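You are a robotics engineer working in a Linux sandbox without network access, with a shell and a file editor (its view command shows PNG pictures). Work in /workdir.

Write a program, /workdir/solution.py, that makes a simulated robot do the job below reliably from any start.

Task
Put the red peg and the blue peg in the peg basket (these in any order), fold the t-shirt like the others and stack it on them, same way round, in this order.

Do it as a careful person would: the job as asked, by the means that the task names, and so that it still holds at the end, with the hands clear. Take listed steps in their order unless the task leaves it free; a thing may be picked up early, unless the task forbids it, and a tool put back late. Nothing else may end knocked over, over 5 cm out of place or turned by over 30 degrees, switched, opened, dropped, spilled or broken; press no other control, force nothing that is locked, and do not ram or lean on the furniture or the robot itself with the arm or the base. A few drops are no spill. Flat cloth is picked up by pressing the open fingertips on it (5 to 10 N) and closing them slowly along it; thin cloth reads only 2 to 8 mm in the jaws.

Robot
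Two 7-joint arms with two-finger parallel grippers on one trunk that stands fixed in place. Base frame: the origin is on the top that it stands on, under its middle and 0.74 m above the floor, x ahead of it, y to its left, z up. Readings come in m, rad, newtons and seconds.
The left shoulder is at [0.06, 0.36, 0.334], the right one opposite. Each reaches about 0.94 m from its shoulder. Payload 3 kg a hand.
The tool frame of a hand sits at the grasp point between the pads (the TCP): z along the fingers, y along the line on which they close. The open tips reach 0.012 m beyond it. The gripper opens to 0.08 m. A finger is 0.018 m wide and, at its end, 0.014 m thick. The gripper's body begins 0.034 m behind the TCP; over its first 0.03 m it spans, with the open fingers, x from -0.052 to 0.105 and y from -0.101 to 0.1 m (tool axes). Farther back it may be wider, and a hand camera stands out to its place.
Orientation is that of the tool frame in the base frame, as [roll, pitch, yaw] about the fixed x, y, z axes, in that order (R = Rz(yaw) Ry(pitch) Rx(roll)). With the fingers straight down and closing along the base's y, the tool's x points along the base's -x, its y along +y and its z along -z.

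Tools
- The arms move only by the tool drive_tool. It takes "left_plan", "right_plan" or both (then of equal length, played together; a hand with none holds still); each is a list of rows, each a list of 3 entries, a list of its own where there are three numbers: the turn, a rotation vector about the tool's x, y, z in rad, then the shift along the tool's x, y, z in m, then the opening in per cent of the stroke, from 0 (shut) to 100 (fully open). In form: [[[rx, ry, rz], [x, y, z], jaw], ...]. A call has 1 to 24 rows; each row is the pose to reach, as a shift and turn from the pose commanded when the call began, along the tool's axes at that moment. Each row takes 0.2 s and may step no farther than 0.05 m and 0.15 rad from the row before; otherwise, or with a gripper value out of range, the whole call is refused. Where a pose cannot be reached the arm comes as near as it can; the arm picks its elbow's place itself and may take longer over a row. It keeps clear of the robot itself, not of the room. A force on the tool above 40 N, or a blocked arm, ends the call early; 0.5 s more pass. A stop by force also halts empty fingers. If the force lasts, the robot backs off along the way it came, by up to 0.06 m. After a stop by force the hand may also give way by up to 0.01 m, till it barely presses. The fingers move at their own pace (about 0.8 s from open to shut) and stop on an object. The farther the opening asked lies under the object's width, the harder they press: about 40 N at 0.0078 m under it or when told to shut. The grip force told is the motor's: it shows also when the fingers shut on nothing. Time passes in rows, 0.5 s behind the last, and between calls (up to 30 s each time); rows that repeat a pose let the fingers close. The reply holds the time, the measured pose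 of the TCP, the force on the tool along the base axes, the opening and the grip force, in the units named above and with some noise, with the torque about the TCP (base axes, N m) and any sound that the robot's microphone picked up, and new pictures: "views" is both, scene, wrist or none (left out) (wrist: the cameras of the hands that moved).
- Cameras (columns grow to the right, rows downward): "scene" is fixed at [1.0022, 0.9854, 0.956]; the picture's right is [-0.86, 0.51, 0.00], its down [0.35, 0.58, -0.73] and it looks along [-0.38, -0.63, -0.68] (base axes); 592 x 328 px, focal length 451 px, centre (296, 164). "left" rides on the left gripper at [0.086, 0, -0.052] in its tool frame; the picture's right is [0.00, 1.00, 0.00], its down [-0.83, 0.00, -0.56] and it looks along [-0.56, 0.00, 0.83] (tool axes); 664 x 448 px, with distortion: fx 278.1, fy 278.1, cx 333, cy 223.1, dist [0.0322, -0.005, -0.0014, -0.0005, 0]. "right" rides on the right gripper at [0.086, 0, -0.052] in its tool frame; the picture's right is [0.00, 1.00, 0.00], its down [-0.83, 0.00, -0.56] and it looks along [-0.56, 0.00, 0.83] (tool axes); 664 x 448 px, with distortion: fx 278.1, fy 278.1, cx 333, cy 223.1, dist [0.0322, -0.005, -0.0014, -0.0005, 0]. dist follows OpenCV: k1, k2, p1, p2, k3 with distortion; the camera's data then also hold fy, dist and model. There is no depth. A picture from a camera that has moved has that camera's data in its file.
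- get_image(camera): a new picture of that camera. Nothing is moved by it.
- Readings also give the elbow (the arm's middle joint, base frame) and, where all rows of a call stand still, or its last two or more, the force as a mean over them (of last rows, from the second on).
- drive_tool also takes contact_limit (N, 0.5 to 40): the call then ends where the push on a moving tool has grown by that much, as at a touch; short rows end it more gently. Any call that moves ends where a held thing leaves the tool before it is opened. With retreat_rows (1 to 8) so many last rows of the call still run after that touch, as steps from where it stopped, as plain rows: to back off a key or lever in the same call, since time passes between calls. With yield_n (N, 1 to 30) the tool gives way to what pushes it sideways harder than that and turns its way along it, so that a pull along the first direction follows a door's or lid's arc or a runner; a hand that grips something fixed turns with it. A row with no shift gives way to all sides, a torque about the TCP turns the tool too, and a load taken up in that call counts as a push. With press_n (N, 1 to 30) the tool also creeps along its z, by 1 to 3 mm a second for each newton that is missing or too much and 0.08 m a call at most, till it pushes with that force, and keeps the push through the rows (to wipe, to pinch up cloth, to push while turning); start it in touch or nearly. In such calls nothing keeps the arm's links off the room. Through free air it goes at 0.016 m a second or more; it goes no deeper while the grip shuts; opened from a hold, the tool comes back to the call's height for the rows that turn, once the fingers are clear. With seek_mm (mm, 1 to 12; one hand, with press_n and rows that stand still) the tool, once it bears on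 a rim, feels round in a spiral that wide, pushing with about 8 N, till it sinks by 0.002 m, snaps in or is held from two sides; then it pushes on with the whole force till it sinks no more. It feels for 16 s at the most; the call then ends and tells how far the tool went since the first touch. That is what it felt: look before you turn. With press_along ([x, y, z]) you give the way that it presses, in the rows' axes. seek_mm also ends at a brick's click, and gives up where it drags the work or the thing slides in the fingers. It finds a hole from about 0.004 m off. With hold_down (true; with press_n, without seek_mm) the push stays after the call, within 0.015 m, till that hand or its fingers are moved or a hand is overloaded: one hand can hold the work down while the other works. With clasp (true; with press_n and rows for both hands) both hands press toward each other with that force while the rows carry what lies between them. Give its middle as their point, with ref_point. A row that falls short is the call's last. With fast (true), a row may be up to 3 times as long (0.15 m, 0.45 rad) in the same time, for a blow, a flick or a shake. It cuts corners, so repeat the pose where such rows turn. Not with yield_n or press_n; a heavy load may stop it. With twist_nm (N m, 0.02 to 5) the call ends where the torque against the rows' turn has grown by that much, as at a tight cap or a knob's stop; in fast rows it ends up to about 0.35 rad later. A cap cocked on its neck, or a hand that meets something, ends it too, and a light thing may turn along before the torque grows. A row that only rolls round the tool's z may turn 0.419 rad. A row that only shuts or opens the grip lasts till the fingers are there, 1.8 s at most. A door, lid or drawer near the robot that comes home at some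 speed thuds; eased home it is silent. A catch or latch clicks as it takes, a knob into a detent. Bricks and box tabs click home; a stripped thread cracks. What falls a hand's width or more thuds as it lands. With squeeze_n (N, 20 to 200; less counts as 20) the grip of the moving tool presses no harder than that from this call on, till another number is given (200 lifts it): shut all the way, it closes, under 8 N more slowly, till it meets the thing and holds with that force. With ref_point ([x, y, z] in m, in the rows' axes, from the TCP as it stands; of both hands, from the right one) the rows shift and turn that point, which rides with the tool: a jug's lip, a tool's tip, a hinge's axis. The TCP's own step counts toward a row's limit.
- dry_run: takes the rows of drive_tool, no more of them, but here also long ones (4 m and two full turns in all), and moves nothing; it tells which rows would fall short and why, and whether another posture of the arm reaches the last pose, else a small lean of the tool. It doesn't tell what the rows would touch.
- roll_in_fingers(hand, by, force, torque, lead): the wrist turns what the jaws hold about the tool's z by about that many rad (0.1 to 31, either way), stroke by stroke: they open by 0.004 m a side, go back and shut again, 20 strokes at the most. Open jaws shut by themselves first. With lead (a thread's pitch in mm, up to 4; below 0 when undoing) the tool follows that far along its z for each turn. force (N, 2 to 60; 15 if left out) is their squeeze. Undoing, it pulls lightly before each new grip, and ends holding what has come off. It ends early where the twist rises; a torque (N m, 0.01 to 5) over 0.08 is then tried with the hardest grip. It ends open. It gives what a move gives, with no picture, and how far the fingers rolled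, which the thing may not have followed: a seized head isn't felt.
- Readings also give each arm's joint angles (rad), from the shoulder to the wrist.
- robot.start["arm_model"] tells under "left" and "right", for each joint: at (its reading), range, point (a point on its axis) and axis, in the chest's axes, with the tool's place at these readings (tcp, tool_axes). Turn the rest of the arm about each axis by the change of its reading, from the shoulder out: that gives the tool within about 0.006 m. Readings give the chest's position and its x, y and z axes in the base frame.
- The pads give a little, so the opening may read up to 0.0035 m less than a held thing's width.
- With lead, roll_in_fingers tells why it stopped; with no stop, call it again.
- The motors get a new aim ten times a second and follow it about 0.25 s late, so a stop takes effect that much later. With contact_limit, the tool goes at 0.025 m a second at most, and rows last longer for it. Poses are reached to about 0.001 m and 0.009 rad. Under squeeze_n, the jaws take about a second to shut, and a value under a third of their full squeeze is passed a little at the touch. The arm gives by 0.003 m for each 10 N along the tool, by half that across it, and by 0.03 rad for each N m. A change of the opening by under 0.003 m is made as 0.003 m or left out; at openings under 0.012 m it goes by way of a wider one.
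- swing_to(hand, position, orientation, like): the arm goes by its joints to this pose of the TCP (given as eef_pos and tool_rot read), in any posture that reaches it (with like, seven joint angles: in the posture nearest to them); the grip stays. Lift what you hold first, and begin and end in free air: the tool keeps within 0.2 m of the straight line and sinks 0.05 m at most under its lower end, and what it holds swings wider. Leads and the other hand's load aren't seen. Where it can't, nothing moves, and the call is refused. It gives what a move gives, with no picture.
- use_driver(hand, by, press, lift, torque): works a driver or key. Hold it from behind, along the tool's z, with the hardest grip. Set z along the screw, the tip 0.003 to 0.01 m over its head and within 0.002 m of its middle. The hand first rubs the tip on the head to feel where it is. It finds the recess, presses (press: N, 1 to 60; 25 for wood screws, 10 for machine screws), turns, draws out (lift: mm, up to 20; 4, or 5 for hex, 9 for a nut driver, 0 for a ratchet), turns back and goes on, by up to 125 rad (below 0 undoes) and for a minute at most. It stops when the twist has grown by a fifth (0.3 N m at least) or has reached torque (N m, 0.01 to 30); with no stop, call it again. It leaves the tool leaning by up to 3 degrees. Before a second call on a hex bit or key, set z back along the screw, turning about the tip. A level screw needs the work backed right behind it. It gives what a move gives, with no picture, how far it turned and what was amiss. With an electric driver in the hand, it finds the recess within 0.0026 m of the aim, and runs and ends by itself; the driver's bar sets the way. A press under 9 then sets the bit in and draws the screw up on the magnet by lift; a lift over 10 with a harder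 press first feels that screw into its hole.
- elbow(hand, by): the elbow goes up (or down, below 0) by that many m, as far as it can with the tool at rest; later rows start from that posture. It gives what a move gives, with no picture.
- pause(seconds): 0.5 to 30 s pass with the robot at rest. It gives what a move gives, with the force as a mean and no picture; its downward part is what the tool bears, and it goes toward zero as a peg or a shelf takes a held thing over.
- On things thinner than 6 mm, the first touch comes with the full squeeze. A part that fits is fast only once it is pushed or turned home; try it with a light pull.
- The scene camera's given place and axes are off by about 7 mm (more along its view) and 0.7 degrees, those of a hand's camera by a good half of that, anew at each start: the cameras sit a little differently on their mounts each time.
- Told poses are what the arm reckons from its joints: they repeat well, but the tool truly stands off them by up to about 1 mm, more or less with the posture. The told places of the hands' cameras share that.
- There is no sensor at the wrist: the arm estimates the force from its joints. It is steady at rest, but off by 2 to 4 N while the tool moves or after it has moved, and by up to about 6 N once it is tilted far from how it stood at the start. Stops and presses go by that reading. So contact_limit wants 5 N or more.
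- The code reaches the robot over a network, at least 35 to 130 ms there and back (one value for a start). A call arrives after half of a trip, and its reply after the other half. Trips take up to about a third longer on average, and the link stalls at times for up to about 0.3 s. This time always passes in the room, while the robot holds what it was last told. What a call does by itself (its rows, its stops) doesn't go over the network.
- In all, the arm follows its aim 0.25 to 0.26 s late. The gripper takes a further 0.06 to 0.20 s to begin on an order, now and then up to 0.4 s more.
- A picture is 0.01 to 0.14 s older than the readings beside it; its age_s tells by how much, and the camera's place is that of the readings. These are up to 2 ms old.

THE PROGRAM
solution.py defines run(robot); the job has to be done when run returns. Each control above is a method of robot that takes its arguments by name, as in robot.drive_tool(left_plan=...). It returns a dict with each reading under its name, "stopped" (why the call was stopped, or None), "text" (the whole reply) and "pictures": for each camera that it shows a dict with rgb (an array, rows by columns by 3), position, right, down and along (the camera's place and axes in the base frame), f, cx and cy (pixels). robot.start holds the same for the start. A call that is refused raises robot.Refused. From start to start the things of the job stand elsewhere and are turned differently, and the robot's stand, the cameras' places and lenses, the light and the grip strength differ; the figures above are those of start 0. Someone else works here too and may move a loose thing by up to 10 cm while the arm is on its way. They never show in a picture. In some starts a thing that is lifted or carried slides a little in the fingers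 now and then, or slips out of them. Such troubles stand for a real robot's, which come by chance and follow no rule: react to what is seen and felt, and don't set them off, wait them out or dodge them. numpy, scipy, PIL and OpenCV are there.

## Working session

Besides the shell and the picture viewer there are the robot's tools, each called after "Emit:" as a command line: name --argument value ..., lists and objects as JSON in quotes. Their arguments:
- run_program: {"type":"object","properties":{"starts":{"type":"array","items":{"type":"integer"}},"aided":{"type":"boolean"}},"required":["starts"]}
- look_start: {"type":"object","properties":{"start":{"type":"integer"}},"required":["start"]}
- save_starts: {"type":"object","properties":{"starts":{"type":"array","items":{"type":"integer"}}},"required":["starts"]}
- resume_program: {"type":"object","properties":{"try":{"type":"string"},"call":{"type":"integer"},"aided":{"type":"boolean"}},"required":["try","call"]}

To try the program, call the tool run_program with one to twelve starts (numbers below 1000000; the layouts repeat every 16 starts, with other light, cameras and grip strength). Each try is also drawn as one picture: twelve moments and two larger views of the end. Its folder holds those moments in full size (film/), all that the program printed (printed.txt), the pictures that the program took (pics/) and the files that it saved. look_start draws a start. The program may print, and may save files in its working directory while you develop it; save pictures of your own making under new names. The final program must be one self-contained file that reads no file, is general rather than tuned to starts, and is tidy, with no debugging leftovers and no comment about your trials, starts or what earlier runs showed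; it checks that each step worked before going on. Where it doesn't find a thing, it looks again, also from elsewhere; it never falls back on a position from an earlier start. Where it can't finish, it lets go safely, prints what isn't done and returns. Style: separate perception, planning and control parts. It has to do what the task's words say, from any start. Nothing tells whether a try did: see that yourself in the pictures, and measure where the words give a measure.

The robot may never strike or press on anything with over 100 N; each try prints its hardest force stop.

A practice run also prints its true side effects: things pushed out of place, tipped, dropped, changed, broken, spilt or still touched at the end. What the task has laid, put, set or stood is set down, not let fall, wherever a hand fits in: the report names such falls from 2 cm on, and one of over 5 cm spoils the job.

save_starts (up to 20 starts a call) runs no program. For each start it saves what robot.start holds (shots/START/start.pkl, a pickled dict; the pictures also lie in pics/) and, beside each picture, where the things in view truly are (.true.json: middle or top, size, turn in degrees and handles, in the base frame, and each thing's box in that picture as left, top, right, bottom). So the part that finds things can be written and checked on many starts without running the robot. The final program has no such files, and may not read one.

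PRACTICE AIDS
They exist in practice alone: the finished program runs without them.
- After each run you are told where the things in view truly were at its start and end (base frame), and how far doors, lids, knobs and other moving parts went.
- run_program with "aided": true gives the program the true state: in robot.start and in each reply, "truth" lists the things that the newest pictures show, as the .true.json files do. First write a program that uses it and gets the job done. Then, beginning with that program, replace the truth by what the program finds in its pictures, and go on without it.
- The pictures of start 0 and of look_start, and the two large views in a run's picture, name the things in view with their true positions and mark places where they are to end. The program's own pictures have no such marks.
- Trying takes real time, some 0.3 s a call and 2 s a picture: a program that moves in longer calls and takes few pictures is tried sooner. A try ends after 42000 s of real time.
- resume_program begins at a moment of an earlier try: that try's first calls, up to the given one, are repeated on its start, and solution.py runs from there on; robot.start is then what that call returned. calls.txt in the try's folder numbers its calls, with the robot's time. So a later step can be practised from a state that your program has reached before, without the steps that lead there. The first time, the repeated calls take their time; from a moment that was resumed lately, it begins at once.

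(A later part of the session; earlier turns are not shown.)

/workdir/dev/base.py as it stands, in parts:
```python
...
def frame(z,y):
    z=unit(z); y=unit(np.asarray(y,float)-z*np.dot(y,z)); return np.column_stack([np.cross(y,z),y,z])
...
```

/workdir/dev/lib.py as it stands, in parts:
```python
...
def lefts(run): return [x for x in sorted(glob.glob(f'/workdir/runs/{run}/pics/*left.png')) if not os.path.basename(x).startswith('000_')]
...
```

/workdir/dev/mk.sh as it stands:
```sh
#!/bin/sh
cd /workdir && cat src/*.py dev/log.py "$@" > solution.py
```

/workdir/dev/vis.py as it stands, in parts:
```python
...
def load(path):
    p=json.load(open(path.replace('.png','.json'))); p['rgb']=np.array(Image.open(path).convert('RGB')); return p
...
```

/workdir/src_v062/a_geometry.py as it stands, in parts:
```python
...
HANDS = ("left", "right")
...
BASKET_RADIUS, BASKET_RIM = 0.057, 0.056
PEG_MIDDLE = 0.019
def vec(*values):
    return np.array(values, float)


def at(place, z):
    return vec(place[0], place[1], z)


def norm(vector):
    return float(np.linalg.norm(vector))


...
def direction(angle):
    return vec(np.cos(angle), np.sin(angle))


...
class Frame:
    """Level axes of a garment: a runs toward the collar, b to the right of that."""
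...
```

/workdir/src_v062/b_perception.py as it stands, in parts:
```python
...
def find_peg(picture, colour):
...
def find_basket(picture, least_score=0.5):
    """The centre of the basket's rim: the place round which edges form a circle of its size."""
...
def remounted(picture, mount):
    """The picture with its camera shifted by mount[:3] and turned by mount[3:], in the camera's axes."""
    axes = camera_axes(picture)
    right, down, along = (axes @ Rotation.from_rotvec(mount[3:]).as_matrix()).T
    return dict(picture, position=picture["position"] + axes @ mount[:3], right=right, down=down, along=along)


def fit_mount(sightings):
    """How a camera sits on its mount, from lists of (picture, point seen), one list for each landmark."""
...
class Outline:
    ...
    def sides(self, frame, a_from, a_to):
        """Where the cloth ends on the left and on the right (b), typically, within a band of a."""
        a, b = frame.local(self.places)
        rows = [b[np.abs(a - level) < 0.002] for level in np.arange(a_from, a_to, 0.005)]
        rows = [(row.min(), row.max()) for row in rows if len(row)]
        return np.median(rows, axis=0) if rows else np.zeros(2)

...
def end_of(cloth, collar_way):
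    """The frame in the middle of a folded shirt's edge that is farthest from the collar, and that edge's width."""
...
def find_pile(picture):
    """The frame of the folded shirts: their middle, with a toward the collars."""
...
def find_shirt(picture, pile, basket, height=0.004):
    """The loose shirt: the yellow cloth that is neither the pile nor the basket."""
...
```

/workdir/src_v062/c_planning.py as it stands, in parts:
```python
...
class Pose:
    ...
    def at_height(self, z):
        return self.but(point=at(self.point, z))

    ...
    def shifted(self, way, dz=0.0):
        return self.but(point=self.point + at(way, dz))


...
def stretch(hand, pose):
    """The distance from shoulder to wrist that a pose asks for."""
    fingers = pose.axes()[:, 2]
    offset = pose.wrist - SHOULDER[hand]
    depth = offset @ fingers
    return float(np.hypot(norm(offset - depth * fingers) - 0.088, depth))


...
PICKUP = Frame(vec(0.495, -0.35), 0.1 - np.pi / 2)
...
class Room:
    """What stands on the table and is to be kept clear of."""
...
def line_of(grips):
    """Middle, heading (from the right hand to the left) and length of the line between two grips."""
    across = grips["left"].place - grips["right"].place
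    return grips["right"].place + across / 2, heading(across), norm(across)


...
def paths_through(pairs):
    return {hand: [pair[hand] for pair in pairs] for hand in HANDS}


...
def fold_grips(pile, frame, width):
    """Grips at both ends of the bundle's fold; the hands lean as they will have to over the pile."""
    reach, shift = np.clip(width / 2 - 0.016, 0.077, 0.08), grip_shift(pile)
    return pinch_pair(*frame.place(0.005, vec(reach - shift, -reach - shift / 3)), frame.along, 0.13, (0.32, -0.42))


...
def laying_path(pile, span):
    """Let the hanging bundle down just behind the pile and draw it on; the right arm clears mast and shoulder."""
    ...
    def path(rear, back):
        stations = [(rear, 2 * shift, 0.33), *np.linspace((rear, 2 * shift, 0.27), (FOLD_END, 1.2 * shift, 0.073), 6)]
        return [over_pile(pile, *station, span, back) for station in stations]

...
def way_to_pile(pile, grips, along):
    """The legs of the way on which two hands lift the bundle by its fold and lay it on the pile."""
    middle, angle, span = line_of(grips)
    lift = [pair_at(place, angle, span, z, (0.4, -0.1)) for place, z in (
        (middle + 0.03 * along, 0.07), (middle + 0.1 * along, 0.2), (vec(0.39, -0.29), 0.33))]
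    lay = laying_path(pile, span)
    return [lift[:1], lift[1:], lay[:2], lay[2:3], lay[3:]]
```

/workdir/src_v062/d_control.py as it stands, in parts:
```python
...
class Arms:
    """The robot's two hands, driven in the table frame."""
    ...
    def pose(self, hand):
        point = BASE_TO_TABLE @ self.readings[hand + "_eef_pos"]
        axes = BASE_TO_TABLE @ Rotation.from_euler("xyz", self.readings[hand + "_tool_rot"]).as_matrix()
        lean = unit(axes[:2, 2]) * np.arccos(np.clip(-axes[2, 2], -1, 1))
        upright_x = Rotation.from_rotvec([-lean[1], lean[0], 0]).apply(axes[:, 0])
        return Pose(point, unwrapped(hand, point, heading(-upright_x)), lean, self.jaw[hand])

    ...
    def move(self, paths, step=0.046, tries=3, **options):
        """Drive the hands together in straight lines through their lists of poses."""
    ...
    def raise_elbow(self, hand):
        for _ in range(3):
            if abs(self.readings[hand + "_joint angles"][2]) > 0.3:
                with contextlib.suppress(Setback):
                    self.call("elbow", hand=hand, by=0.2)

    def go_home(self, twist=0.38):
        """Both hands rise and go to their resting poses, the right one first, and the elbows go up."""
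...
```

```bash
cd /workdir; cat >> dev/lib.py <<'EOF'
def nlefts(run): return sorted(lefts(run),key=lambda f:int(os.path.basename(f).split('_')[0]))
def finalrun(run):
    """mount and {call: file} of a run without a log"""
    fs=nlefts(run); P=[load(f) for f in fs[:5]]; pictures=[P[0]]+P[2:5]
    baskets = [(picture, find_basket(picture)) for picture in pictures]
    sightings = [[(picture, at(place, BASKET_RIM)) for picture, place in baskets if place is not None]]
    for colour in ('red','blue'):
        pegs = [(picture, find_peg(picture, colour)) for picture in pictures]
        sightings.append([(picture, at(peg.place, PEG_MIDDLE)) for picture, peg in pegs if peg])
    m=fit_mount(sightings)
    allf=sorted([f for f in glob.glob(f'/workdir/runs/{run}/pics/*.png') if not os.path.basename(f).startswith('000_')],key=lambda f:int(os.path.basename(f).split('_')[0]))
    calls=[int(l.split()[0]) for l in open(f'/workdir/runs/{run}/calls.txt') if 'get_image' in l]
    assert len(calls)==len(allf),(len(calls),len(allf))
    return m,Room(find_pile(remounted(P[1],m)),find_basket(remounted(P[4],m))),dict(zip(calls,allf))
EOF
cat > /tmp/h6.py <<'EOF'
exec(open('/workdir/dev/lib.py').read())
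for r,ns in (('063_start640002',(214,424)),('063_start640006',(150,315)),('062_start1606',(141,289))):
    m,room,F=finalrun(r)
    for n in ns:
        p=find_pile(remounted(load(F[n]),m)); b=find_shirt(remounted(load(F[n+2]),m),p,room.basket); fr=end_of(b,direction(PICKUP.angle))[0]
        g=fold_grips(p,fr,np.ptp(b.sides(fr,0.03,0.07))); mid,ang,span=line_of(g)
        def log(*a): print('   ',*a)
        print(r,n,p.origin.round(4),round(np.degrees(p.angle),1),fr,round(span,4))
        lay=laying_path(p,span)
        for q in lay: print('      R',q['right'].point.round(3),'y%.2f'%q['right'].yaw,q['right'].lean.round(2),'s%.3f'%stretch('right',q['right']),'L',q['left'].point.round(3),q['left'].lean.round(2),'s%.3f'%stretch('left',q['left']),'wr %.3f'%norm(q['left'].wrist-q['right'].wrist))
        def log(*a): pass
EOF
python3 /tmp/h6.py; grep -h "out of reach" runs/05*/log.txt runs/06*/log.txt | sed 's/.*| //' | sed 's/row [0-9]*//g' | sort | uniq -c | sort -rn | head; grep -h "out of reach" runs/061_start98/log.txt
```

```text
063_start640002 214 [ 0.0882 -0.246 ] 90.0 Frame(origin=array([ 0.47356019, -0.24571718]), angle=np.float64(-1.3673165773635967)) 0.154
    lay [0.125 0.6  ] 0.228 [0.14, 0.32, 0.4, 0.42, 0.38, 0.28, 0.14]
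      R [ 0.081 -0.166  0.34 ] y0.18 [-0.14  0.18] s0.329 L [ 0.235 -0.167  0.34 ] [-0.5  0.2] s0.390 wr 0.226
      R [ 0.011 -0.121  0.33 ] y0.18 [-0.14  0.6 ] s0.232 L [ 0.165 -0.111  0.33 ] [-0.45  0.35] s0.365 wr 0.223
      R [ 0.011 -0.121  0.27 ] y0.40 [-0.32  0.6 ] s0.231 L [ 0.165 -0.119  0.27 ] [-0.69  0.55] s0.369 wr 0.221
      R [ 0.011 -0.167  0.231] y0.50 [-0.4  0.6] s0.231 L [ 0.165 -0.159  0.231] [-0.78  0.4 ] s0.368 wr 0.227
      R [ 0.011 -0.213  0.191] y0.47 [-0.42  0.6 ] s0.232 L [ 0.165 -0.199  0.191] [-0.69  0.25] s0.375 wr 0.221
      R [ 0.011 -0.259  0.152] y0.27 [-0.38  0.6 ] s0.231 L [ 0.165 -0.237  0.152] [-0.52  0.05] s0.372 wr 0.226
      R [ 0.011 -0.305  0.112] y0.09 [-0.28  0.6 ] s0.228 L [ 0.165 -0.305  0.112] [-0.34  0.6 ] s0.562 wr 0.164
      R [ 0.011 -0.351  0.073] y0.00 [-0.14  0.6 ] s0.231 L [ 0.165 -0.351  0.073] [-0.2  0.6] s0.615 wr 0.165
063_start640002 424 [ 0.088 -0.247] 90.0 Frame(origin=array([ 0.4716713 , -0.24480571]), angle=np.float64(-1.381887747118277)) 0.154
    lay [0.125 0.6  ] 0.228 [0.14, 0.32, 0.4, 0.42, 0.38, 0.28, 0.14]
      R [ 0.081 -0.167  0.34 ] y0.18 [-0.14  0.18] s0.329 L [ 0.235 -0.168  0.34 ] [-0.5  0.2] s0.391 wr 0.226
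      R [ 0.011 -0.122  0.33 ] y0.18 [-0.14  0.6 ] s0.231 L [ 0.165 -0.112  0.33 ] [-0.45  0.35] s0.365 wr 0.223
      R [ 0.011 -0.122  0.27 ] y0.40 [-0.32  0.6 ] s0.231 L [ 0.165 -0.12   0.27 ] [-0.69  0.55] s0.370 wr 0.221
      R [ 0.011 -0.168  0.231] y0.50 [-0.4  0.6] s0.231 L [ 0.165 -0.16   0.231] [-0.78  0.4 ] s0.369 wr 0.227
      R [ 0.011 -0.214  0.191] y0.47 [-0.42  0.6 ] s0.232 L [ 0.165 -0.2    0.191] [-0.69  0.25] s0.376 wr 0.221
      R [ 0.011 -0.26   0.152] y0.27 [-0.38  0.6 ] s0.231 L [ 0.165 -0.238  0.152] [-0.52  0.05] s0.373 wr 0.226
      R [ 0.011 -0.306  0.112] y0.09 [-0.28  0.6 ] s0.228 L [ 0.165 -0.306  0.112] [-0.34  0.6 ] s0.563 wr 0.164
      R [ 0.011 -0.352  0.073] y0.00 [-0.14  0.6 ] s0.232 L [ 0.165 -0.352  0.073] [-0.2  0.6] s0.616 wr 0.165
063_start640006 150 [ 0.0817 -0.2479] 101.2 Frame(origin=array([ 0.46643548, -0.24272648]), angle=np.float64(-1.3148168068633355)) 0.1571
    lay [0.135 0.6  ] 0.23 [0.14, 0.34, 0.38, 0.36, 0.28, 0.14, 0.14]
      R [ 0.058 -0.171  0.34 ] y0.37 [-0.17  0.15] s0.320 L [ 0.213 -0.147  0.34 ] [-0.5   0.26] s0.382 wr 0.221
      R [-0.022 -0.131  0.33 ] y0.37 [-0.25  0.56] s0.230 L [ 0.132 -0.096  0.33 ] [-0.58  0.4 ] s0.349 wr 0.226
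      R [-0.022 -0.131  0.27 ] y0.62 [-0.45  0.52] s0.232 L [ 0.133 -0.102  0.27 ] [-0.85  0.49] s0.330 wr 0.227
      R [-0.012 -0.178  0.231] y0.67 [-0.49  0.51] s0.232 L [ 0.141 -0.145  0.231] [-0.85  0.39] s0.348 wr 0.224
      R [-0.003 -0.225  0.191] y0.60 [-0.47  0.52] s0.231 L [ 0.15  -0.187  0.191] [-0.76  0.26] s0.362 wr 0.225
      R [ 0.006 -0.272  0.152] y0.40 [-0.39  0.53] s0.230 L [ 0.157 -0.224  0.152] [-0.48  0.06] s0.362 wr 0.223
      R [ 0.016 -0.319  0.112] y0.24 [-0.25  0.56] s0.230 L [ 0.17  -0.289  0.112] [-0.29  0.55] s0.537 wr 0.165
      R [ 0.025 -0.366  0.073] y0.20 [-0.25  0.56] s0.266 L [ 0.179 -0.336  0.073] [-0.29  0.55] s0.585 wr 0.165
063_start640006 315 [ 0.0855 -0.2478] 98.1 Frame(origin=array([ 0.47073234, -0.23850517]), angle=np.float64(-1.3521275953100529)) 0.16
    lay [0.135 0.6  ] 0.228 [0.14, 0.32, 0.38, 0.38, 0.3, 0.18, 0.14]
      R [ 0.064 -0.17   0.34 ] y0.32 [-0.16  0.16] s0.323 L [ 0.223 -0.152  0.34 ] [-0.47  0.24] s0.385 wr 0.220
      R [-0.013 -0.125  0.33 ] y0.32 [-0.22  0.57] s0.230 L [ 0.145 -0.097  0.33 ] [-0.49  0.38] s0.355 wr 0.220
      R [-0.013 -0.125  0.27 ] y0.54 [-0.4   0.55] s0.229 L [ 0.146 -0.105  0.27 ] [-0.76  0.55] s0.349 wr 0.223
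      R [-0.006 -0.173  0.231] y0.62 [-0.46  0.54] s0.231 L [ 0.152 -0.148  0.231] [-0.82  0.44] s0.362 wr 0.226
      R [ 0.001 -0.22   0.191] y0.56 [-0.46  0.54] s0.232 L [ 0.158 -0.188  0.191] [-0.74  0.25] s0.362 wr 0.228
      R [ 0.008 -0.268  0.152] y0.36 [-0.38  0.55] s0.228 L [ 0.163 -0.228  0.152] [-0.48  0.08] s0.370 wr 0.222
      R [ 0.014 -0.316  0.112] y0.20 [-0.26  0.57] s0.229 L [ 0.173 -0.293  0.112] [-0.29  0.56] s0.543 wr 0.165
      R [ 0.021 -0.363  0.073] y0.14 [-0.22  0.57] s0.257 L [ 0.18  -0.34   0.073] [-0.25  0.57] s0.595 wr 0.165
062_start1606 141 [ 0.0846 -0.2472] 99.5 Frame(origin=array([ 0.45593186, -0.24302307]), angle=np.float64(-1.2437069924801272)) 0.154
    lay [0.135 0.6  ] 0.228 [0.14, 0.32, 0.36, 0.34, 0.28, 0.16, 0.14]
      R [ 0.065 -0.169  0.34 ] y0.34 [-0.17  0.15] s0.324 L [ 0.217 -0.149  0.34 ] [-0.54  0.21] s0.374 wr 0.227
      R [-0.014 -0.127  0.33 ] y0.34 [-0.24  0.57] s0.233 L [ 0.138 -0.097  0.33 ] [-0.57  0.41] s0.353 wr 0.224
      R [-0.014 -0.127  0.27 ] y0.56 [-0.41  0.54] s0.231 L [ 0.139 -0.103  0.27 ] [-0.83  0.52] s0.338 wr 0.228
      R [-0.006 -0.174  0.231] y0.61 [-0.45  0.53] s0.230 L [ 0.146 -0.147  0.231] [-0.84  0.42] s0.356 wr 0.225
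      R [ 0.002 -0.221  0.191] y0.54 [-0.43  0.54] s0.228 L [ 0.153 -0.186  0.191] [-0.7   0.24] s0.359 wr 0.220
      R [ 0.01  -0.269  0.152] y0.37 [-0.37  0.55] s0.229 L [ 0.159 -0.226  0.152] [-0.49  0.07] s0.366 wr 0.221
      R [ 0.018 -0.316  0.112] y0.22 [-0.26  0.57] s0.231 L [ 0.17  -0.291  0.112] [-0.31  0.56] s0.539 wr 0.165
      R [ 0.026 -0.363  0.073] y0.16 [-0.24  0.57] s0.263 L [ 0.178 -0.338  0.073] [-0.29  0.56] s0.589 wr 0.165
062_start1606 289 [ 0.0858 -0.2475] 98.1 Frame(origin=array([ 0.47460902, -0.24181013]), angle=np.float64(-1.3883522098188963)) 0.16
    lay [0.135 0.6  ] 0.228 [0.14, 0.32, 0.38, 0.36, 0.3, 0.18, 0.14]
      R [ 0.065 -0.17   0.34 ] y0.32 [-0.16  0.16] s0.323 L [ 0.224 -0.152  0.34 ] [-0.47  0.24] s0.384 wr 0.220
      R [-0.012 -0.125  0.33 ] y0.32 [-0.22  0.57] s0.231 L [ 0.145 -0.097  0.33 ] [-0.49  0.38] s0.355 wr 0.220
      R [-0.012 -0.125  0.27 ] y0.54 [-0.4   0.55] s0.229 L [ 0.146 -0.104  0.27 ] [-0.76  0.55] s0.349 wr 0.223
      R [-0.006 -0.173  0.231] y0.62 [-0.46  0.54] s0.231 L [ 0.152 -0.148  0.231] [-0.82  0.44] s0.362 wr 0.226
      R [ 0.001 -0.22   0.191] y0.54 [-0.44  0.54] s0.228 L [ 0.158 -0.188  0.191] [-0.69  0.26] s0.364 wr 0.222
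      R [ 0.008 -0.268  0.152] y0.36 [-0.38  0.55] s0.229 L [ 0.164 -0.227  0.152] [-0.48  0.08] s0.370 wr 0.222
      R [ 0.015 -0.315  0.112] y0.20 [-0.26  0.57] s0.230 L [ 0.173 -0.293  0.112] [-0.29  0.56] s0.543 wr 0.165
      R [ 0.021 -0.363  0.073] y0.14 [-0.22  0.57] s0.258 L [ 0.18  -0.34   0.073] [-0.25  0.57] s0.594 wr 0.165
      3 right hand out of reach, approached as far as the arm can:  (: the arm would meet the other arm; short by 0.039 m and 0.0 rad)
      3 left hand out of reach, approached as far as the arm can:  (: the arm would meet the other arm; short by 0.009 m and 0.017 rad)
      2 right hand out of reach, approached as far as the arm can:  (: the arm would meet the other arm; short by 0.018 m and 0.017 rad)
      1 right hand out of reach, approached as far as the arm can:  (: the arm would meet the other arm; short by 0.039 m and 0.105 rad)
      1 right hand out of reach, approached as far as the arm can:  (: the arm would meet the other arm; short by 0.038 m and 0.087 rad)
      1 right hand out of reach, approached as far as the arm can:  (: the arm would meet the other arm; short by 0.035 m and 0.087 rad)
      1 right hand out of reach, approached as far as the arm can:  (: the arm would meet the other arm; short by 0.005 m and 0.0 rad)
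      1 left hand out of reach, approached as far as the arm can:  (: the arm would meet the other arm; short by 0.02 m and 0.052 rad)
      1 left hand out of reach, approached as far as the arm can:  (: the arm would meet the other arm; short by 0.018 m and 0.052 rad)
      1 left hand out of reach, approached as far as the arm can:  (: the arm would meet the other arm; short by 0.016 m and 0.122 rad)
167 drive_tool t=337.5 l:[0.168,-0.327,0.1] y-3.22 o6.0 F[1,-1,2] q[0.3,0.9,0.8,1.7,-0.2,1.4,-1.3] r:[0.009,-0.33,0.087] y-0.04 o6.2 F[0,1,1] q[1.6,-0.2,-1.3,3.0,0.3,0.7,-0.7] | left hand out of reach, approached as far as the arm can: row 16 (row 16: the arm would meet the other arm; short by 0.02 m and 0.052 rad)
305 drive_tool t=642.1 l:[0.169,-0.329,0.091] y-3.14 o6.0 F[1,-1,2] q[0.3,0.8,0.7,1.8,-0.1,1.2,-1.3] r:[0.009,-0.335,0.087] y0.04 o5.0 F[2,1,0] q[0.2,-0.1,0.2,3.0,0.5,0.8,-0.9] | left hand out of reach, approached as far as the arm can: row 15 (row 15: the arm would meet the other arm; short by 0.008 m and 0.017 rad)
```

```bash
cd /workdir; cat > dev/r8.py <<'EOF'
def qs(arms): return '/'.join(','.join(f"{q:.1f}" for q in arms.readings[h + '_joint angles']) for h in HANDS)
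CASES = ((.0882,-.246,90.0,.4736,-.2457,-1.367,.18),(.0817,-.2479,101.2,.4664,-.2427,-1.315,.189),(.0846,-.2472,99.5,.456,-.243,-1.244,.18))
def run(robot):
    arms = Arms(robot); arms.go_home()
    for u, v, deg, fu, fv, fa, w in CASES:
        pile = Frame(vec(u, v), np.radians(deg)); frame = Frame(vec(fu, fv), fa)
        grips = fold_grips(pile, frame, w)
        lift, *legs = way_to_pile(pile, grips, frame.along)
        print(u, v, deg)
        try:
            arms.move({h: [grips[h].at_height(0.14), grips[h].at_height(0.07)] for h in HANDS})
            arms.move(paths_through(lift), step=0.027); arms.raise_elbow('left')
            for leg in legs:
                arms.move(paths_through(leg + leg[-1:]), step=0.027)
            print('  ok', qs(arms))
            arms.move({h: [arms.pose(h).shifted(-0.015 * pile.along, 0.05)] for h in HANDS})
        except Setback as s:
            print('  FAIL', type(s).__name__, s, qs(arms), [(arms.pose(h).point - leg[-1][h].point).round(3) for h in HANDS])
            print('\n'.join(l for l in arms.readings['text'].split('\n') if '_' not in l.split(':')[0]))
        arms.go_home()
EOF
sh dev/mk.sh dev/r8.py
```

```text
(no output)
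```

Emit:
run_program --starts '[2]' --aided true

```text
start 2: the program ran to its end; ended at 103 s after 35 calls; force stops 0; side effects: none; picture: runs/064_start2/film.png
truly, at the start (base frame, m): red peg middle [0.81, 0.317, 0.018], turned 45.0 degrees; peg basket top [0.721, 0.433, 0.015], turned -130.0 degrees; blue peg middle [0.849, 0.363, 0.018], turned 54.0 degrees; yellow t-shirt middle [0.473, 0.121, 0.035], its own corners (two of the hem, then the upper outer ends) [[0.419, 0.181, 0.002], [0.486, 0.141, 0.001], [0.415, 0.04, 0.001], [0.482, 0.215, 0.003]], the middle of its top edge [0.5, 0.019, 0.002], 17% lying open; peg basket middle [0.721, 0.433, 0.033], turned -130.0 degrees
truly, at the end (base frame, m): red peg middle [0.81, 0.317, 0.018], turned 45.0 degrees; peg basket top [0.721, 0.433, 0.015], turned -130.0 degrees; blue peg middle [0.849, 0.363, 0.018], turned 54.0 degrees; yellow t-shirt middle [0.203, -0.178, 0.053], its own corners (two of the hem, then the upper outer ends) [[0.137, -0.262, 0.002], [0.203, -0.182, 0.06], [0.103, -0.119, 0.047], [0.052, -0.092, 0.015]], the middle of its top edge [0.194, -0.093, 0.053], 29% lying open
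0.0882 -0.246 90.0
  ok 0.4,0.9,0.6,1.6,-0.2,1.4,-1.3/1.7,-0.3,-1.6,3.0,0.2,0.6,-0.8
0.0817 -0.2479 101.2
  FAIL Setback a hand fell short of its goal 2.9,-1.7,-1.6,1.9,-1.1,1.7,-0.5/0.3,-0.2,0.1,3.0,0.6,0.9,-1.1 [array([-0.011,  0.054,  0.043]), array([-0.009,  0.046,  0.039])]
left hand out of reach, approached as far as the arm can: row 14 (row 14: joint 1, 2 at its end (1 is at the shoulder); short by 0.008 m and 0.052 rad)
left joints allow a turn about the tool's z of: [3.142, -2.443]
right joints allow a turn about the tool's z of: [3.142, -2.618]
chest position: [-0.0001, 0.0001, 0.3341]
chest axes: [[1.0, 0.0001, 0.0], [-0.0001, 1.0, 0.0], [0.0, 0.0, 1.0]]
0.0846 -0.2472 99.5
  FAIL Setback a hand fell short of its goal 2.9,-1.6,-1.6,1.9,-1.0,1.6,-0.6/0.1,-0.2,0.4,2.9,0.6,0.9,-1.1 [array([-0.009,  0.054,  0.044]), array([-0.008,  0.048,  0.039])]
left hand out of reach, approached as far as the arm can: row 13 (row 13: joint 1 at its end (1 is at the shoulder); short by 0.008 m and 0.052 rad)
left joints allow a turn about the tool's z of: [2.967, -2.618]
right joints allow a turn about the tool's z of: [3.142, -2.618]
chest position: [-0.0001, 0.0001, 0.3341]
chest axes: [[1.0, 0.0001, 0.0], [-0.0001, 1.0, 0.0], [0.0, 0.0, 1.0]]
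```

```bash
cd /workdir; cut -c1-200 runs/064_start2/log.txt | sed 's/ o[0-9.]* F\[[-0-9,]*\]//g'; for r in runs/059* runs/06[01]*; do echo $r $(grep -o "pile=Frame.*angle=[a-z.0-9(]*" $r/log.txt | sed 's/[a-zA-Z=(]//g'); grep -A18 "^# [0-9]* lay " $r/log.txt | tail -19 | grep -E "0\.(329|33|331|27|269|271|07[0-9])\] y-[23]" | grep -v elbow | tail -6 | sed 's/ o[0-9.]* F\[[-0-9,]*\]//g; s/drive_tool t=[0-9.]*//' | cut -c1-160 | grep -v "^#"; done
```

```text
1 drive_tool t=5.2 l:[0.459,-0.312,0.458] y-1.57 q[0.2,0.4,0.5,1.1,-0.3,2.2,-0.2] r:[0.03,-0.66,0.3] y-0.78 q[0.1,-0.3,-0.3,2.5,-0.1,1.0,-0.1]
2 swing_to t=6.4 l:[0.46,-0.312,0.458] y-1.57 q[0.4,0.4,0.2,1.1,-0.2,2.2,-0.2] r:[0.03,-0.66,0.3] y-0.78 q[0.1,-0.3,-0.3,2.5,-0.1,1.0,-0.1]
# 2 lay [0.125 0.6  ] 0.228 [0.14, 0.32, 0.4, 0.42, 0.38, 0.28, 0.14]
3 drive_tool t=11.2 l:[0.55,-0.234,0.07] y-2.93 q[-1.0,0.9,1.0,2.3,-0.8,0.6,-1.5] r:[0.399,-0.267,0.07] y0.20 q[0.7,0.8,0.2,1.6,-0.3,1.2,0.1]
4 drive_tool t=12.4 l:[0.556,-0.265,0.07] y-2.94 q[-0.9,1.0,1.1,2.1,-0.7,0.8,-1.6] r:[0.405,-0.295,0.07] y0.20 q[0.5,0.6,0.3,1.9,-0.3,0.8,-0.0]
5 elbow t=14.2 l:[0.556,-0.264,0.07] y-2.94 q[-0.2,0.5,0.4,2.1,0.2,0.7,-2.2] r:[0.405,-0.296,0.07] y0.21 q[0.5,0.7,0.3,1.9,-0.3,0.8,-0.0]
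6 elbow t=15.4 l:[0.556,-0.264,0.07] y-2.94 q[0.1,0.5,0.1,2.1,0.5,0.7,-2.3] r:[0.405,-0.296,0.07] y0.21 q[0.5,0.7,0.3,1.9,-0.3,0.8,-0.0]
7 drive_tool t=18.7 l:[0.466,-0.275,0.33] y-2.94 q[0.2,-0.0,0.2,2.1,0.4,1.2,-2.0] r:[0.315,-0.305,0.33] y0.20 q[0.4,-0.0,0.4,2.1,-0.0,1.2,-0.2]
8 drive_tool t=22.5 l:[0.165,-0.11,0.329] y-3.15 q[0.5,-0.5,0.4,2.5,0.6,1.5,-1.7] r:[0.011,-0.121,0.33] y0.18 q[0.8,-1.0,0.2,2.9,0.8,1.4,-0.3]
9 drive_tool t=24.4 l:[0.165,-0.119,0.27] y-3.14 q[0.5,-0.2,0.3,2.5,0.7,1.5,-1.9] r:[0.012,-0.122,0.27] y0.40 q[0.9,-0.7,0.2,2.9,0.8,1.3,-0.6]
10 drive_tool t=30.9 l:[0.166,-0.351,0.073] y-3.14 q[0.4,0.9,0.6,1.6,-0.2,1.4,-1.3] r:[0.011,-0.351,0.074] y0.01 q[1.7,-0.3,-1.6,3.0,0.2,0.6,-0.8]
11 drive_tool t=31.9 l:[0.165,-0.366,0.123] y-3.14 q[0.4,0.9,0.6,1.5,-0.1,1.5,-1.3] r:[0.011,-0.366,0.123] y0.00 q[1.2,-0.4,-1.1,3.0,0.0,0.8,-0.6]
12 drive_tool t=36.8 l:[0.461,-0.309,0.459] y-1.56 q[0.3,0.4,0.3,1.2,-0.2,2.2,-0.2] r:[0.03,-0.66,0.3] y-0.78 q[0.6,-0.4,-0.8,2.5,-0.4,1.0,0.1]
13 swing_to t=38.8 l:[0.46,-0.31,0.459] y-1.57 q[0.3,0.4,0.3,1.2,-0.2,2.2,-0.2] r:[0.03,-0.66,0.3] y-0.78 q[-0.1,-0.3,-0.1,2.5,-0.0,1.0,-0.2]
# 13 lay [0.135 0.6  ] 0.228 [0.14, 0.32, 0.38, 0.36, 0.28, 0.14, 0.14]
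14 drive_tool t=43.4 l:[0.542,-0.227,0.07] y-2.88 q[-1.0,0.8,1.0,2.3,-0.7,0.5,-1.5] r:[0.393,-0.268,0.07] y0.26 q[0.6,0.8,0.4,1.6,-0.5,1.2,0.1]
15 drive_tool t=44.5 l:[0.551,-0.256,0.07] y-2.89 q[-0.9,0.9,1.0,2.1,-0.6,0.8,-1.6] r:[0.398,-0.296,0.071] y0.26 q[0.4,0.7,0.4,1.9,-0.4,0.8,0.0]
16 elbow t=46.6 l:[0.551,-0.257,0.071] y-2.89 q[0.0,0.5,0.2,2.2,0.4,0.7,-2.3] r:[0.398,-0.297,0.07] y0.26 q[0.4,0.7,0.4,1.9,-0.4,0.8,0.0]
17 drive_tool t=49.9 l:[0.465,-0.269,0.329] y-2.89 q[0.1,-0.1,0.3,2.2,0.4,1.2,-2.0] r:[0.314,-0.309,0.329] y0.25 q[0.2,-0.0,0.6,2.1,-0.0,1.2,-0.3]
18 drive_tool t=53.7 l:[0.132,-0.098,0.33] y-2.94 q[0.4,-0.5,0.5,2.5,0.8,1.5,-1.6] r:[-0.022,-0.131,0.33] y0.37 q[0.7,-1.1,0.3,2.9,0.8,1.6,-0.5]
19 drive_tool t=55.0 l:[0.133,-0.102,0.269] y-2.94 q[0.4,-0.3,0.4,2.6,0.9,1.5,-1.8] r:[-0.022,-0.131,0.27] y0.60 q[0.7,-0.8,0.4,2.9,0.8,1.5,-0.8]
20 drive_tool t=61.0 l:[0.168,-0.281,0.116] y-2.95 q[2.9,-1.7,-1.6,1.9,-1.1,1.7,-0.5] r:[0.016,-0.32,0.112] y0.23 q[0.3,-0.2,0.1,3.0,0.6,0.9,-1.1] | left hand out of reach,
21 drive_tool t=63.8 l:[0.168,-0.281,0.2] y-2.95 q[2.9,-1.4,-1.6,1.9,-0.8,1.6,-0.5] r:[0.03,-0.659,0.301] y-0.78 q[-0.3,-0.3,0.1,2.5,0.0,1.0,-0.2]
22 swing_to t=68.5 l:[0.46,-0.311,0.459] y-1.57 q[0.4,0.4,0.2,1.1,-0.2,2.2,-0.3] r:[0.03,-0.659,0.301] y-0.78 q[-0.3,-0.3,0.1,2.5,0.0,1.0,-0.2]
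23 drive_tool t=70.0 l:[0.46,-0.311,0.459] y-1.57 q[0.4,0.4,0.2,1.1,-0.2,2.2,-0.3] r:[0.03,-0.659,0.301] y-0.78 q[-0.3,-0.3,0.1,2.5,0.0,1.0,-0.2]
# 23 lay [0.135 0.6  ] 0.228 [0.14, 0.32, 0.36, 0.34, 0.28, 0.16, 0.14]
24 drive_tool t=74.6 l:[0.53,-0.223,0.069] y-2.81 q[-0.9,0.8,1.0,2.4,-0.7,0.4,-1.4] r:[0.386,-0.271,0.071] y0.33 q[0.5,0.8,0.5,1.6,-0.6,1.3,0.1]
25 drive_tool t=75.9 l:[0.54,-0.252,0.071] y-2.81 q[-0.9,0.9,1.0,2.2,-0.6,0.7,-1.5] r:[0.394,-0.301,0.071] y0.32 q[0.2,0.7,0.6,1.9,-0.6,0.8,0.0]
26 elbow t=77.9 l:[0.541,-0.252,0.071] y-2.81 q[-0.1,0.5,0.3,2.2,0.4,0.6,-2.2] r:[0.394,-0.301,0.07] y0.32 q[0.2,0.7,0.6,1.9,-0.6,0.8,0.0]
27 elbow t=78.7 l:[0.541,-0.252,0.07] y-2.81 q[-0.1,0.5,0.3,2.2,0.4,0.6,-2.2] r:[0.394,-0.301,0.07] y0.32 q[0.2,0.7,0.6,1.9,-0.6,0.8,0.0]
28 elbow t=79.6 l:[0.541,-0.252,0.07] y-2.81 q[-0.1,0.5,0.3,2.2,0.4,0.6,-2.2] r:[0.394,-0.301,0.07] y0.32 q[0.2,0.7,0.6,1.9,-0.6,0.8,0.0]
29 drive_tool t=83.0 l:[0.461,-0.264,0.33] y-2.81 q[-0.1,-0.1,0.4,2.2,0.5,1.1,-1.9] r:[0.318,-0.315,0.329] y0.33 q[-0.1,0.0,0.8,2.0,-0.0,1.2,-0.3]
30 drive_tool t=86.7 l:[0.138,-0.098,0.33] y-2.97 q[0.3,-0.5,0.6,2.5,0.8,1.6,-1.6] r:[-0.014,-0.127,0.33] y0.34 q[0.5,-1.1,0.4,2.9,0.9,1.7,-0.5]
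31 drive_tool t=88.1 l:[0.138,-0.104,0.27] y-2.98 q[0.3,-0.2,0.5,2.6,0.9,1.5,-1.8] r:[-0.014,-0.127,0.27] y0.57 q[0.5,-0.8,0.5,2.9,0.9,1.6,-0.8]
32 drive_tool t=94.2 l:[0.169,-0.285,0.116] y-2.98 q[2.9,-1.6,-1.6,1.9,-1.0,1.6,-0.6] r:[0.018,-0.316,0.112] y0.22 q[0.1,-0.2,0.4,2.9,0.6,0.9,-1.1] | left hand out of reac
33 drive_tool t=97.0 l:[0.169,-0.284,0.201] y-2.98 q[2.8,-1.4,-1.6,1.9,-0.8,1.6,-0.6] r:[0.029,-0.659,0.301] y-0.78 q[-0.5,-0.3,0.3,2.5,0.1,1.0,-0.3]
34 swing_to t=101.7 l:[0.46,-0.312,0.458] y-1.57 q[0.4,0.4,0.2,1.1,-0.2,2.2,-0.2] r:[0.03,-0.66,0.301] y-0.79 q[-0.5,-0.3,0.3,2.5,0.1,1.0,-0.3]
35 drive_tool t=103.3 l:[0.46,-0.312,0.458] y-1.57 q[0.4,0.4,0.2,1.1,-0.2,2.2,-0.2] r:[0.03,-0.66,0.301] y-0.79 q[-0.5,-0.3,0.3,2.5,0.1,1.0,-0.3]
runs/059_start91 [ 0.11408973, -0.26843486]), .641.1902905281471003
runs/059_start93 [ 0.10205867, -0.25431765]), .641.2793397107805156
326  l:[0.465,-0.278,0.33] y-2.97 q[0.1,-0.0,0.2,2.1,0.4,1.2,-2.0] r:[0.313,-0.304,0.33] y0.17 q[0.4,-0.0,0.3,2.1,-0.0,1.2,-0.2]
327  l:[0.216,-0.136,0.33] y-3.43 q[0.4,-0.4,0.4,2.4,0.5,1.5,-2.0] r:[0.064,-0.106,0.33] y-0.11 q[0.9,-0.9,0.3,2.9,0.9,1.1,-0.1]
328  l:[0.214,-0.141,0.27] y-3.43 q[0.3,-0.1,0.4,2.4,0.5,1.5,-2.1] r:[0.063,-0.105,0.27] y0.03 q[0.9,-0.7,0.2,2.9,1.0,1.0,-0.3]
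329  l:[0.142,-0.38,0.075] y-3.43 q[0.5,1.1,0.6,1.3,-0.2,1.6,-1.6] r:[-0.005,-0.335,0.074] y-0.29 q[1.8,-0.3,-1.6,3.0,0.3,0.7,-0.5]
330  l:[0.142,-0.38,0.075] y-3.43 q[0.5,1.1,0.6,1.3,-0.2,1.6,-1.6] r:[-0.005,-0.334,0.074] y-0.29 q[1.8,-0.3,-1.6,3.0,0.3,0.7,-0.5]
runs/059_start95 [ 0.01399843, -0.25786713]), .641.8313987734868666
255  l:[0.462,-0.274,0.33] y-2.92 q[-0.2,-0.1,0.5,2.1,0.4,1.2,-2.0] r:[0.319,-0.307,0.33] y0.22 q[0.2,0.0,0.6,2.0,-0.0,1.2,-0.2]
256  l:[0.077,-0.105,0.331] y-2.90 q[0.3,-0.6,0.7,2.6,1.0,1.5,-1.6] r:[-0.066,-0.137,0.33] y0.47 q[0.8,-1.2,0.4,2.9,0.7,1.7,-0.4]
257  l:[0.078,-0.112,0.27] y-2.89 q[0.2,-0.2,0.7,2.6,1.2,1.5,-1.8] r:[-0.066,-0.139,0.27] y0.77 q[0.8,-0.9,0.4,2.9,0.7,1.6,-0.7]
258  l:[0.126,-0.337,0.073] y-2.89 q[0.4,0.7,0.6,1.9,0.2,0.8,-1.3] r:[-0.017,-0.373,0.076] y0.25 q[0.2,-0.1,0.1,3.0,0.2,0.7,-0.9]
259  l:[0.125,-0.338,0.074] y-2.90 q[0.4,0.7,0.6,1.9,0.2,0.9,-1.3] r:[-0.017,-0.374,0.078] y0.25 q[0.2,-0.1,0.1,3.0,0.2,0.7,-0.9]
runs/059_start99 [ 0.03544071, -0.25722032]), .641.1071509665515977
313  l:[0.461,-0.274,0.33] y-2.93 q[-0.2,-0.1,0.5,2.1,0.4,1.2,-2.0] r:[0.319,-0.307,0.33] y0.21 q[0.2,0.0,0.6,2.0,-0.0,1.2,-0.2]
314  l:[0.189,-0.165,0.329] y-3.61 q[0.1,-0.4,0.7,2.4,0.6,1.4,-2.3] r:[0.052,-0.114,0.33] y-0.29 q[0.6,-1.1,0.5,2.9,1.0,1.2,0.1]
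315  l:[0.188,-0.169,0.27] y-3.61 q[0.1,-0.1,0.7,2.3,0.6,1.5,-2.3] r:[0.051,-0.114,0.27] y0.04 q[0.7,-0.7,0.4,2.9,1.0,1.2,-0.4]
316  l:[0.067,-0.391,0.072] y-3.60 q[0.7,1.2,0.5,1.0,0.2,1.7,-1.8] r:[-0.063,-0.326,0.075] y-0.45 q[0.2,0.1,0.0,3.0,0.5,1.0,-0.6]
317  l:[0.067,-0.39,0.072] y-3.60 q[0.7,1.2,0.5,1.0,0.2,1.7,-1.8] r:[-0.064,-0.326,0.075] y-0.45 q[0.2,0.1,0.0,3.0,0.5,1.0,-0.6]
runs/060_start103 [ 0.05561922, -0.25064673]), .641.1902889302504462
220  l:[0.467,-0.279,0.33] y-2.98 q[-0.1,-0.0,0.4,2.1,0.4,1.2,-2.0] r:[0.315,-0.305,0.331] y0.16 q[0.2,0.0,0.6,2.0,-0.0,1.2,-0.2]
221  l:[0.206,-0.15,0.33] y-3.55 q[0.3,-0.5,0.6,2.4,0.5,1.4,-2.2] r:[0.057,-0.107,0.329] y-0.18 q[0.7,-1.0,0.4,2.9,1.1,1.2,-0.1]
222  l:[0.204,-0.154,0.27] y-3.55 q[0.2,-0.2,0.5,2.4,0.6,1.5,-2.2] r:[0.058,-0.106,0.27] y0.09 q[0.7,-0.7,0.4,2.9,1.1,1.2,-0.5]
223  l:[0.098,-0.385,0.073] y-3.55 q[0.7,1.2,0.4,1.0,0.1,1.7,-1.7] r:[-0.041,-0.324,0.074] y-0.39 q[2.0,-0.2,-1.8,3.0,0.3,0.9,-0.5]
224  l:[0.098,-0.385,0.073] y-3.55 q[0.7,1.2,0.4,1.0,0.1,1.7,-1.7] r:[-0.041,-0.324,0.073] y-0.39 q[2.0,-0.2,-1.8,3.0,0.3,0.9,-0.5]
runs/060_start107 [ 0.11465625, -0.2669453 ]), .641.2035533366918036
211  l:[0.465,-0.274,0.329] y-2.93 q[-0.0,-0.0,0.4,2.1,0.4,1.2,-2.0] r:[0.314,-0.307,0.33] y0.21 q[0.2,-0.0,0.6,2.1,-0.0,1.2,-0.2]
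212  l:[0.236,-0.163,0.331] y-3.50 q[0.2,-0.3,0.5,2.4,0.5,1.5,-2.2] r:[0.091,-0.113,0.33] y-0.19 q[0.6,-0.8,0.5,2.7,0.9,1.2,0.0]
213  l:[0.236,-0.164,0.27] y-3.51 q[0.2,-0.2,0.5,2.4,0.4,1.4,-2.2] r:[0.091,-0.113,0.27] y-0.19 q[0.6,-0.7,0.6,2.8,1.0,1.0,-0.1]
214  l:[0.149,-0.393,0.072] y-3.51 q[0.6,0.9,0.4,1.4,0.0,1.4,-1.8] r:[0.005,-0.337,0.074] y-0.37 q[0.2,-0.0,0.3,3.0,0.6,0.8,-0.6]
215  l:[0.149,-0.392,0.072] y-3.50 q[0.6,0.9,0.4,1.4,0.1,1.4,-1.8] r:[0.005,-0.337,0.076] y-0.36 q[0.2,-0.0,0.3,3.0,0.6,0.8,-0.6]
runs/060_start94 [ 0.0995791 , -0.26960522]), .641.815775422175701
251  l:[0.468,-0.273,0.33] y-2.94 q[-0.1,-0.0,0.4,2.1,0.4,1.2,-2.0] r:[0.311,-0.306,0.329] y0.20 q[0.2,-0.0,0.6,2.1,-0.0,1.2,-0.2]
252  l:[0.144,-0.118,0.331] y-2.89 q[0.3,-0.5,0.6,2.5,0.8,1.5,-1.6] r:[-0.011,-0.158,0.33] y0.43 q[0.6,-1.0,0.3,2.9,0.7,1.6,-0.6]
253  l:[0.146,-0.125,0.27] y-2.90 q[0.3,-0.2,0.6,2.5,0.8,1.5,-1.7] r:[-0.01,-0.158,0.27] y0.51 q[0.6,-0.9,0.4,2.9,0.7,1.5,-0.7]
254  l:[0.203,-0.352,0.075] y-2.90 q[0.2,0.8,0.7,1.8,-0.2,1.2,-1.1] r:[0.048,-0.391,0.074] y0.25 q[0.2,0.1,0.1,2.8,0.4,0.8,-1.1]
255  l:[0.202,-0.352,0.075] y-2.90 q[0.2,0.8,0.7,1.8,-0.2,1.2,-1.1] r:[0.048,-0.391,0.074] y0.26 q[0.2,0.1,0.1,2.8,0.4,0.8,-1.1]
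runs/060_start97 [ 0.09981439, -0.27553123]), .641.8157754055309443
235  l:[0.468,-0.275,0.33] y-2.95 q[-0.0,-0.0,0.3,2.1,0.4,1.2,-2.0] r:[0.312,-0.305,0.33] y0.19 q[0.2,-0.0,0.6,2.1,-0.0,1.2,-0.2]
236  l:[0.143,-0.124,0.329] y-2.89 q[0.3,-0.5,0.6,2.5,0.8,1.5,-1.6] r:[-0.011,-0.165,0.33] y0.42 q[0.6,-1.0,0.3,2.9,0.7,1.6,-0.6]
237  l:[0.146,-0.129,0.269] y-2.89 q[0.3,-0.2,0.6,2.5,0.8,1.4,-1.7] r:[-0.01,-0.165,0.269] y0.54 q[0.6,-0.9,0.3,2.9,0.7,1.5,-0.7]
238  l:[0.201,-0.358,0.075] y-2.90 q[0.2,0.9,0.7,1.7,-0.3,1.2,-1.1] r:[0.047,-0.397,0.073] y0.25 q[0.2,0.1,0.1,2.8,0.4,0.8,-1.1]
239  l:[0.201,-0.358,0.075] y-2.91 q[0.2,0.9,0.7,1.7,-0.2,1.2,-1.1] r:[0.046,-0.397,0.074] y0.25 q[0.2,0.1,0.1,2.8,0.4,0.8,-1.1]
runs/061_start104 [ 0.09000925, -0.28465346]), .641.6092389947123529
424  l:[0.469,-0.272,0.33] y-2.91 q[0.2,-0.0,0.2,2.1,0.4,1.2,-2.0] r:[0.312,-0.309,0.33] y0.22 q[0.2,-0.0,0.6,2.1,-0.0,1.2,-0.2]
425  l:[0.165,-0.14,0.329] y-3.11 q[0.5,-0.5,0.4,2.5,0.6,1.4,-1.7] r:[0.005,-0.152,0.329] y0.21 q[0.6,-1.1,0.4,2.9,0.7,1.5,-0.3]
426  l:[0.165,-0.149,0.27] y-3.11 q[0.5,-0.2,0.4,2.5,0.7,1.4,-1.8] r:[0.004,-0.153,0.27] y0.34 q[0.6,-0.9,0.4,2.9,0.8,1.4,-0.5]
428  l:[0.173,-0.382,0.075] y-3.10 q[0.3,0.9,0.8,1.6,-0.4,1.2,-1.2] r:[0.014,-0.388,0.075] y0.04 q[0.1,-0.0,0.2,3.0,0.5,0.6,-1.0]
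429  l:[0.173,-0.382,0.076] y-3.10 q[0.3,0.9,0.8,1.6,-0.4,1.2,-1.2] r:[0.014,-0.387,0.076] y0.04 q[0.1,-0.1,0.2,3.0,0.5,0.6,-1.0]
runs/061_start106 [-0.01076256, -0.24399999]), .641.5707963267948966
609  l:[0.464,-0.276,0.33] y-2.95 q[-0.1,-0.0,0.4,2.1,0.4,1.2,-2.0] r:[0.314,-0.306,0.33] y0.19 q[0.2,-0.0,0.6,2.1,-0.0,1.2,-0.2]
611  l:[0.088,-0.117,0.269] y-3.15 q[0.3,-0.1,0.6,2.5,1.0,1.5,-2.0] r:[-0.063,-0.109,0.27] y0.70 q[0.8,-0.8,0.4,2.9,0.8,1.6,-0.7]
612  l:[0.079,-0.345,0.073] y-3.14 q[0.6,0.8,0.4,1.8,0.5,1.0,-1.8] r:[-0.073,-0.344,0.074] y0.01 q[0.3,-0.0,0.1,3.0,0.1,0.9,-0.5]
613  l:[0.079,-0.345,0.073] y-3.14 q[0.6,0.8,0.4,1.8,0.5,1.0,-1.8] r:[-0.073,-0.344,0.075] y0.01 q[0.3,-0.0,0.1,3.0,0.1,0.9,-0.5]
runs/061_start108 [ 0.07917169, -0.26271719]), .641.4711276561567352
554  l:[0.468,-0.274,0.33] y-2.94 q[0.2,-0.0,0.1,2.1,0.4,1.2,-2.0] r:[0.312,-0.305,0.329] y0.20 q[0.2,-0.0,0.6,2.1,-0.0,1.2,-0.2]
555  l:[0.17,-0.123,0.329] y-3.23 q[0.5,-0.4,0.4,2.5,0.6,1.5,-1.8] r:[0.012,-0.122,0.329] y0.14 q[0.7,-1.0,0.3,2.9,0.9,1.4,-0.3]
556  l:[0.169,-0.13,0.27] y-3.24 q[0.5,-0.2,0.3,2.5,0.7,1.5,-2.0] r:[0.013,-0.121,0.27] y0.38 q[0.7,-0.7,0.3,2.9,0.9,1.4,-0.6]
558  l:[0.147,-0.37,0.073] y-3.24 q[0.2,1.3,1.1,1.4,-0.6,1.6,-1.1] r:[-0.008,-0.357,0.074] y-0.09 q[0.2,-0.0,0.0,3.0,0.6,0.8,-1.0]
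559  l:[0.147,-0.371,0.074] y-3.24 q[0.2,1.3,1.1,1.4,-0.6,1.6,-1.1] r:[-0.009,-0.357,0.075] y-0.09 q[0.2,-0.0,0.0,2.9,0.6,0.8,-1.0]
runs/061_start98 [ 0.09278246, -0.24943237]), .641.5152979138904081
302  l:[0.466,-0.268,0.33] y-2.86 q[-0.0,-0.1,0.3,2.2,0.5,1.2,-2.0] r:[0.312,-0.313,0.329] y0.28 q[0.2,-0.0,0.6,2.1,-0.0,1.2,-0.3]
303  l:[0.17,-0.117,0.329] y-3.14 q[0.3,-0.5,0.5,2.5,0.6,1.5,-1.8] r:[0.01,-0.124,0.329] y0.17 q[0.6,-1.0,0.4,2.9,0.9,1.5,-0.3]
304  l:[0.17,-0.127,0.269] y-3.14 q[0.3,-0.2,0.5,2.5,0.7,1.5,-1.8] r:[0.009,-0.124,0.27] y0.32 q[0.7,-0.8,0.4,2.9,0.9,1.4,-0.5]
306  l:[0.169,-0.35,0.074] y-3.14 q[0.2,0.9,0.8,1.7,-0.3,1.2,-1.2] r:[0.009,-0.35,0.074] y0.00 q[0.2,-0.0,0.2,3.0,0.6,0.7,-0.9]
307  l:[0.169,-0.35,0.073] y-3.14 q[0.2,0.9,0.8,1.7,-0.3,1.2,-1.2] r:[0.009,-0.35,0.075] y0.00 q[0.2,-0.0,0.2,3.0,0.6,0.7,-0.9]
```

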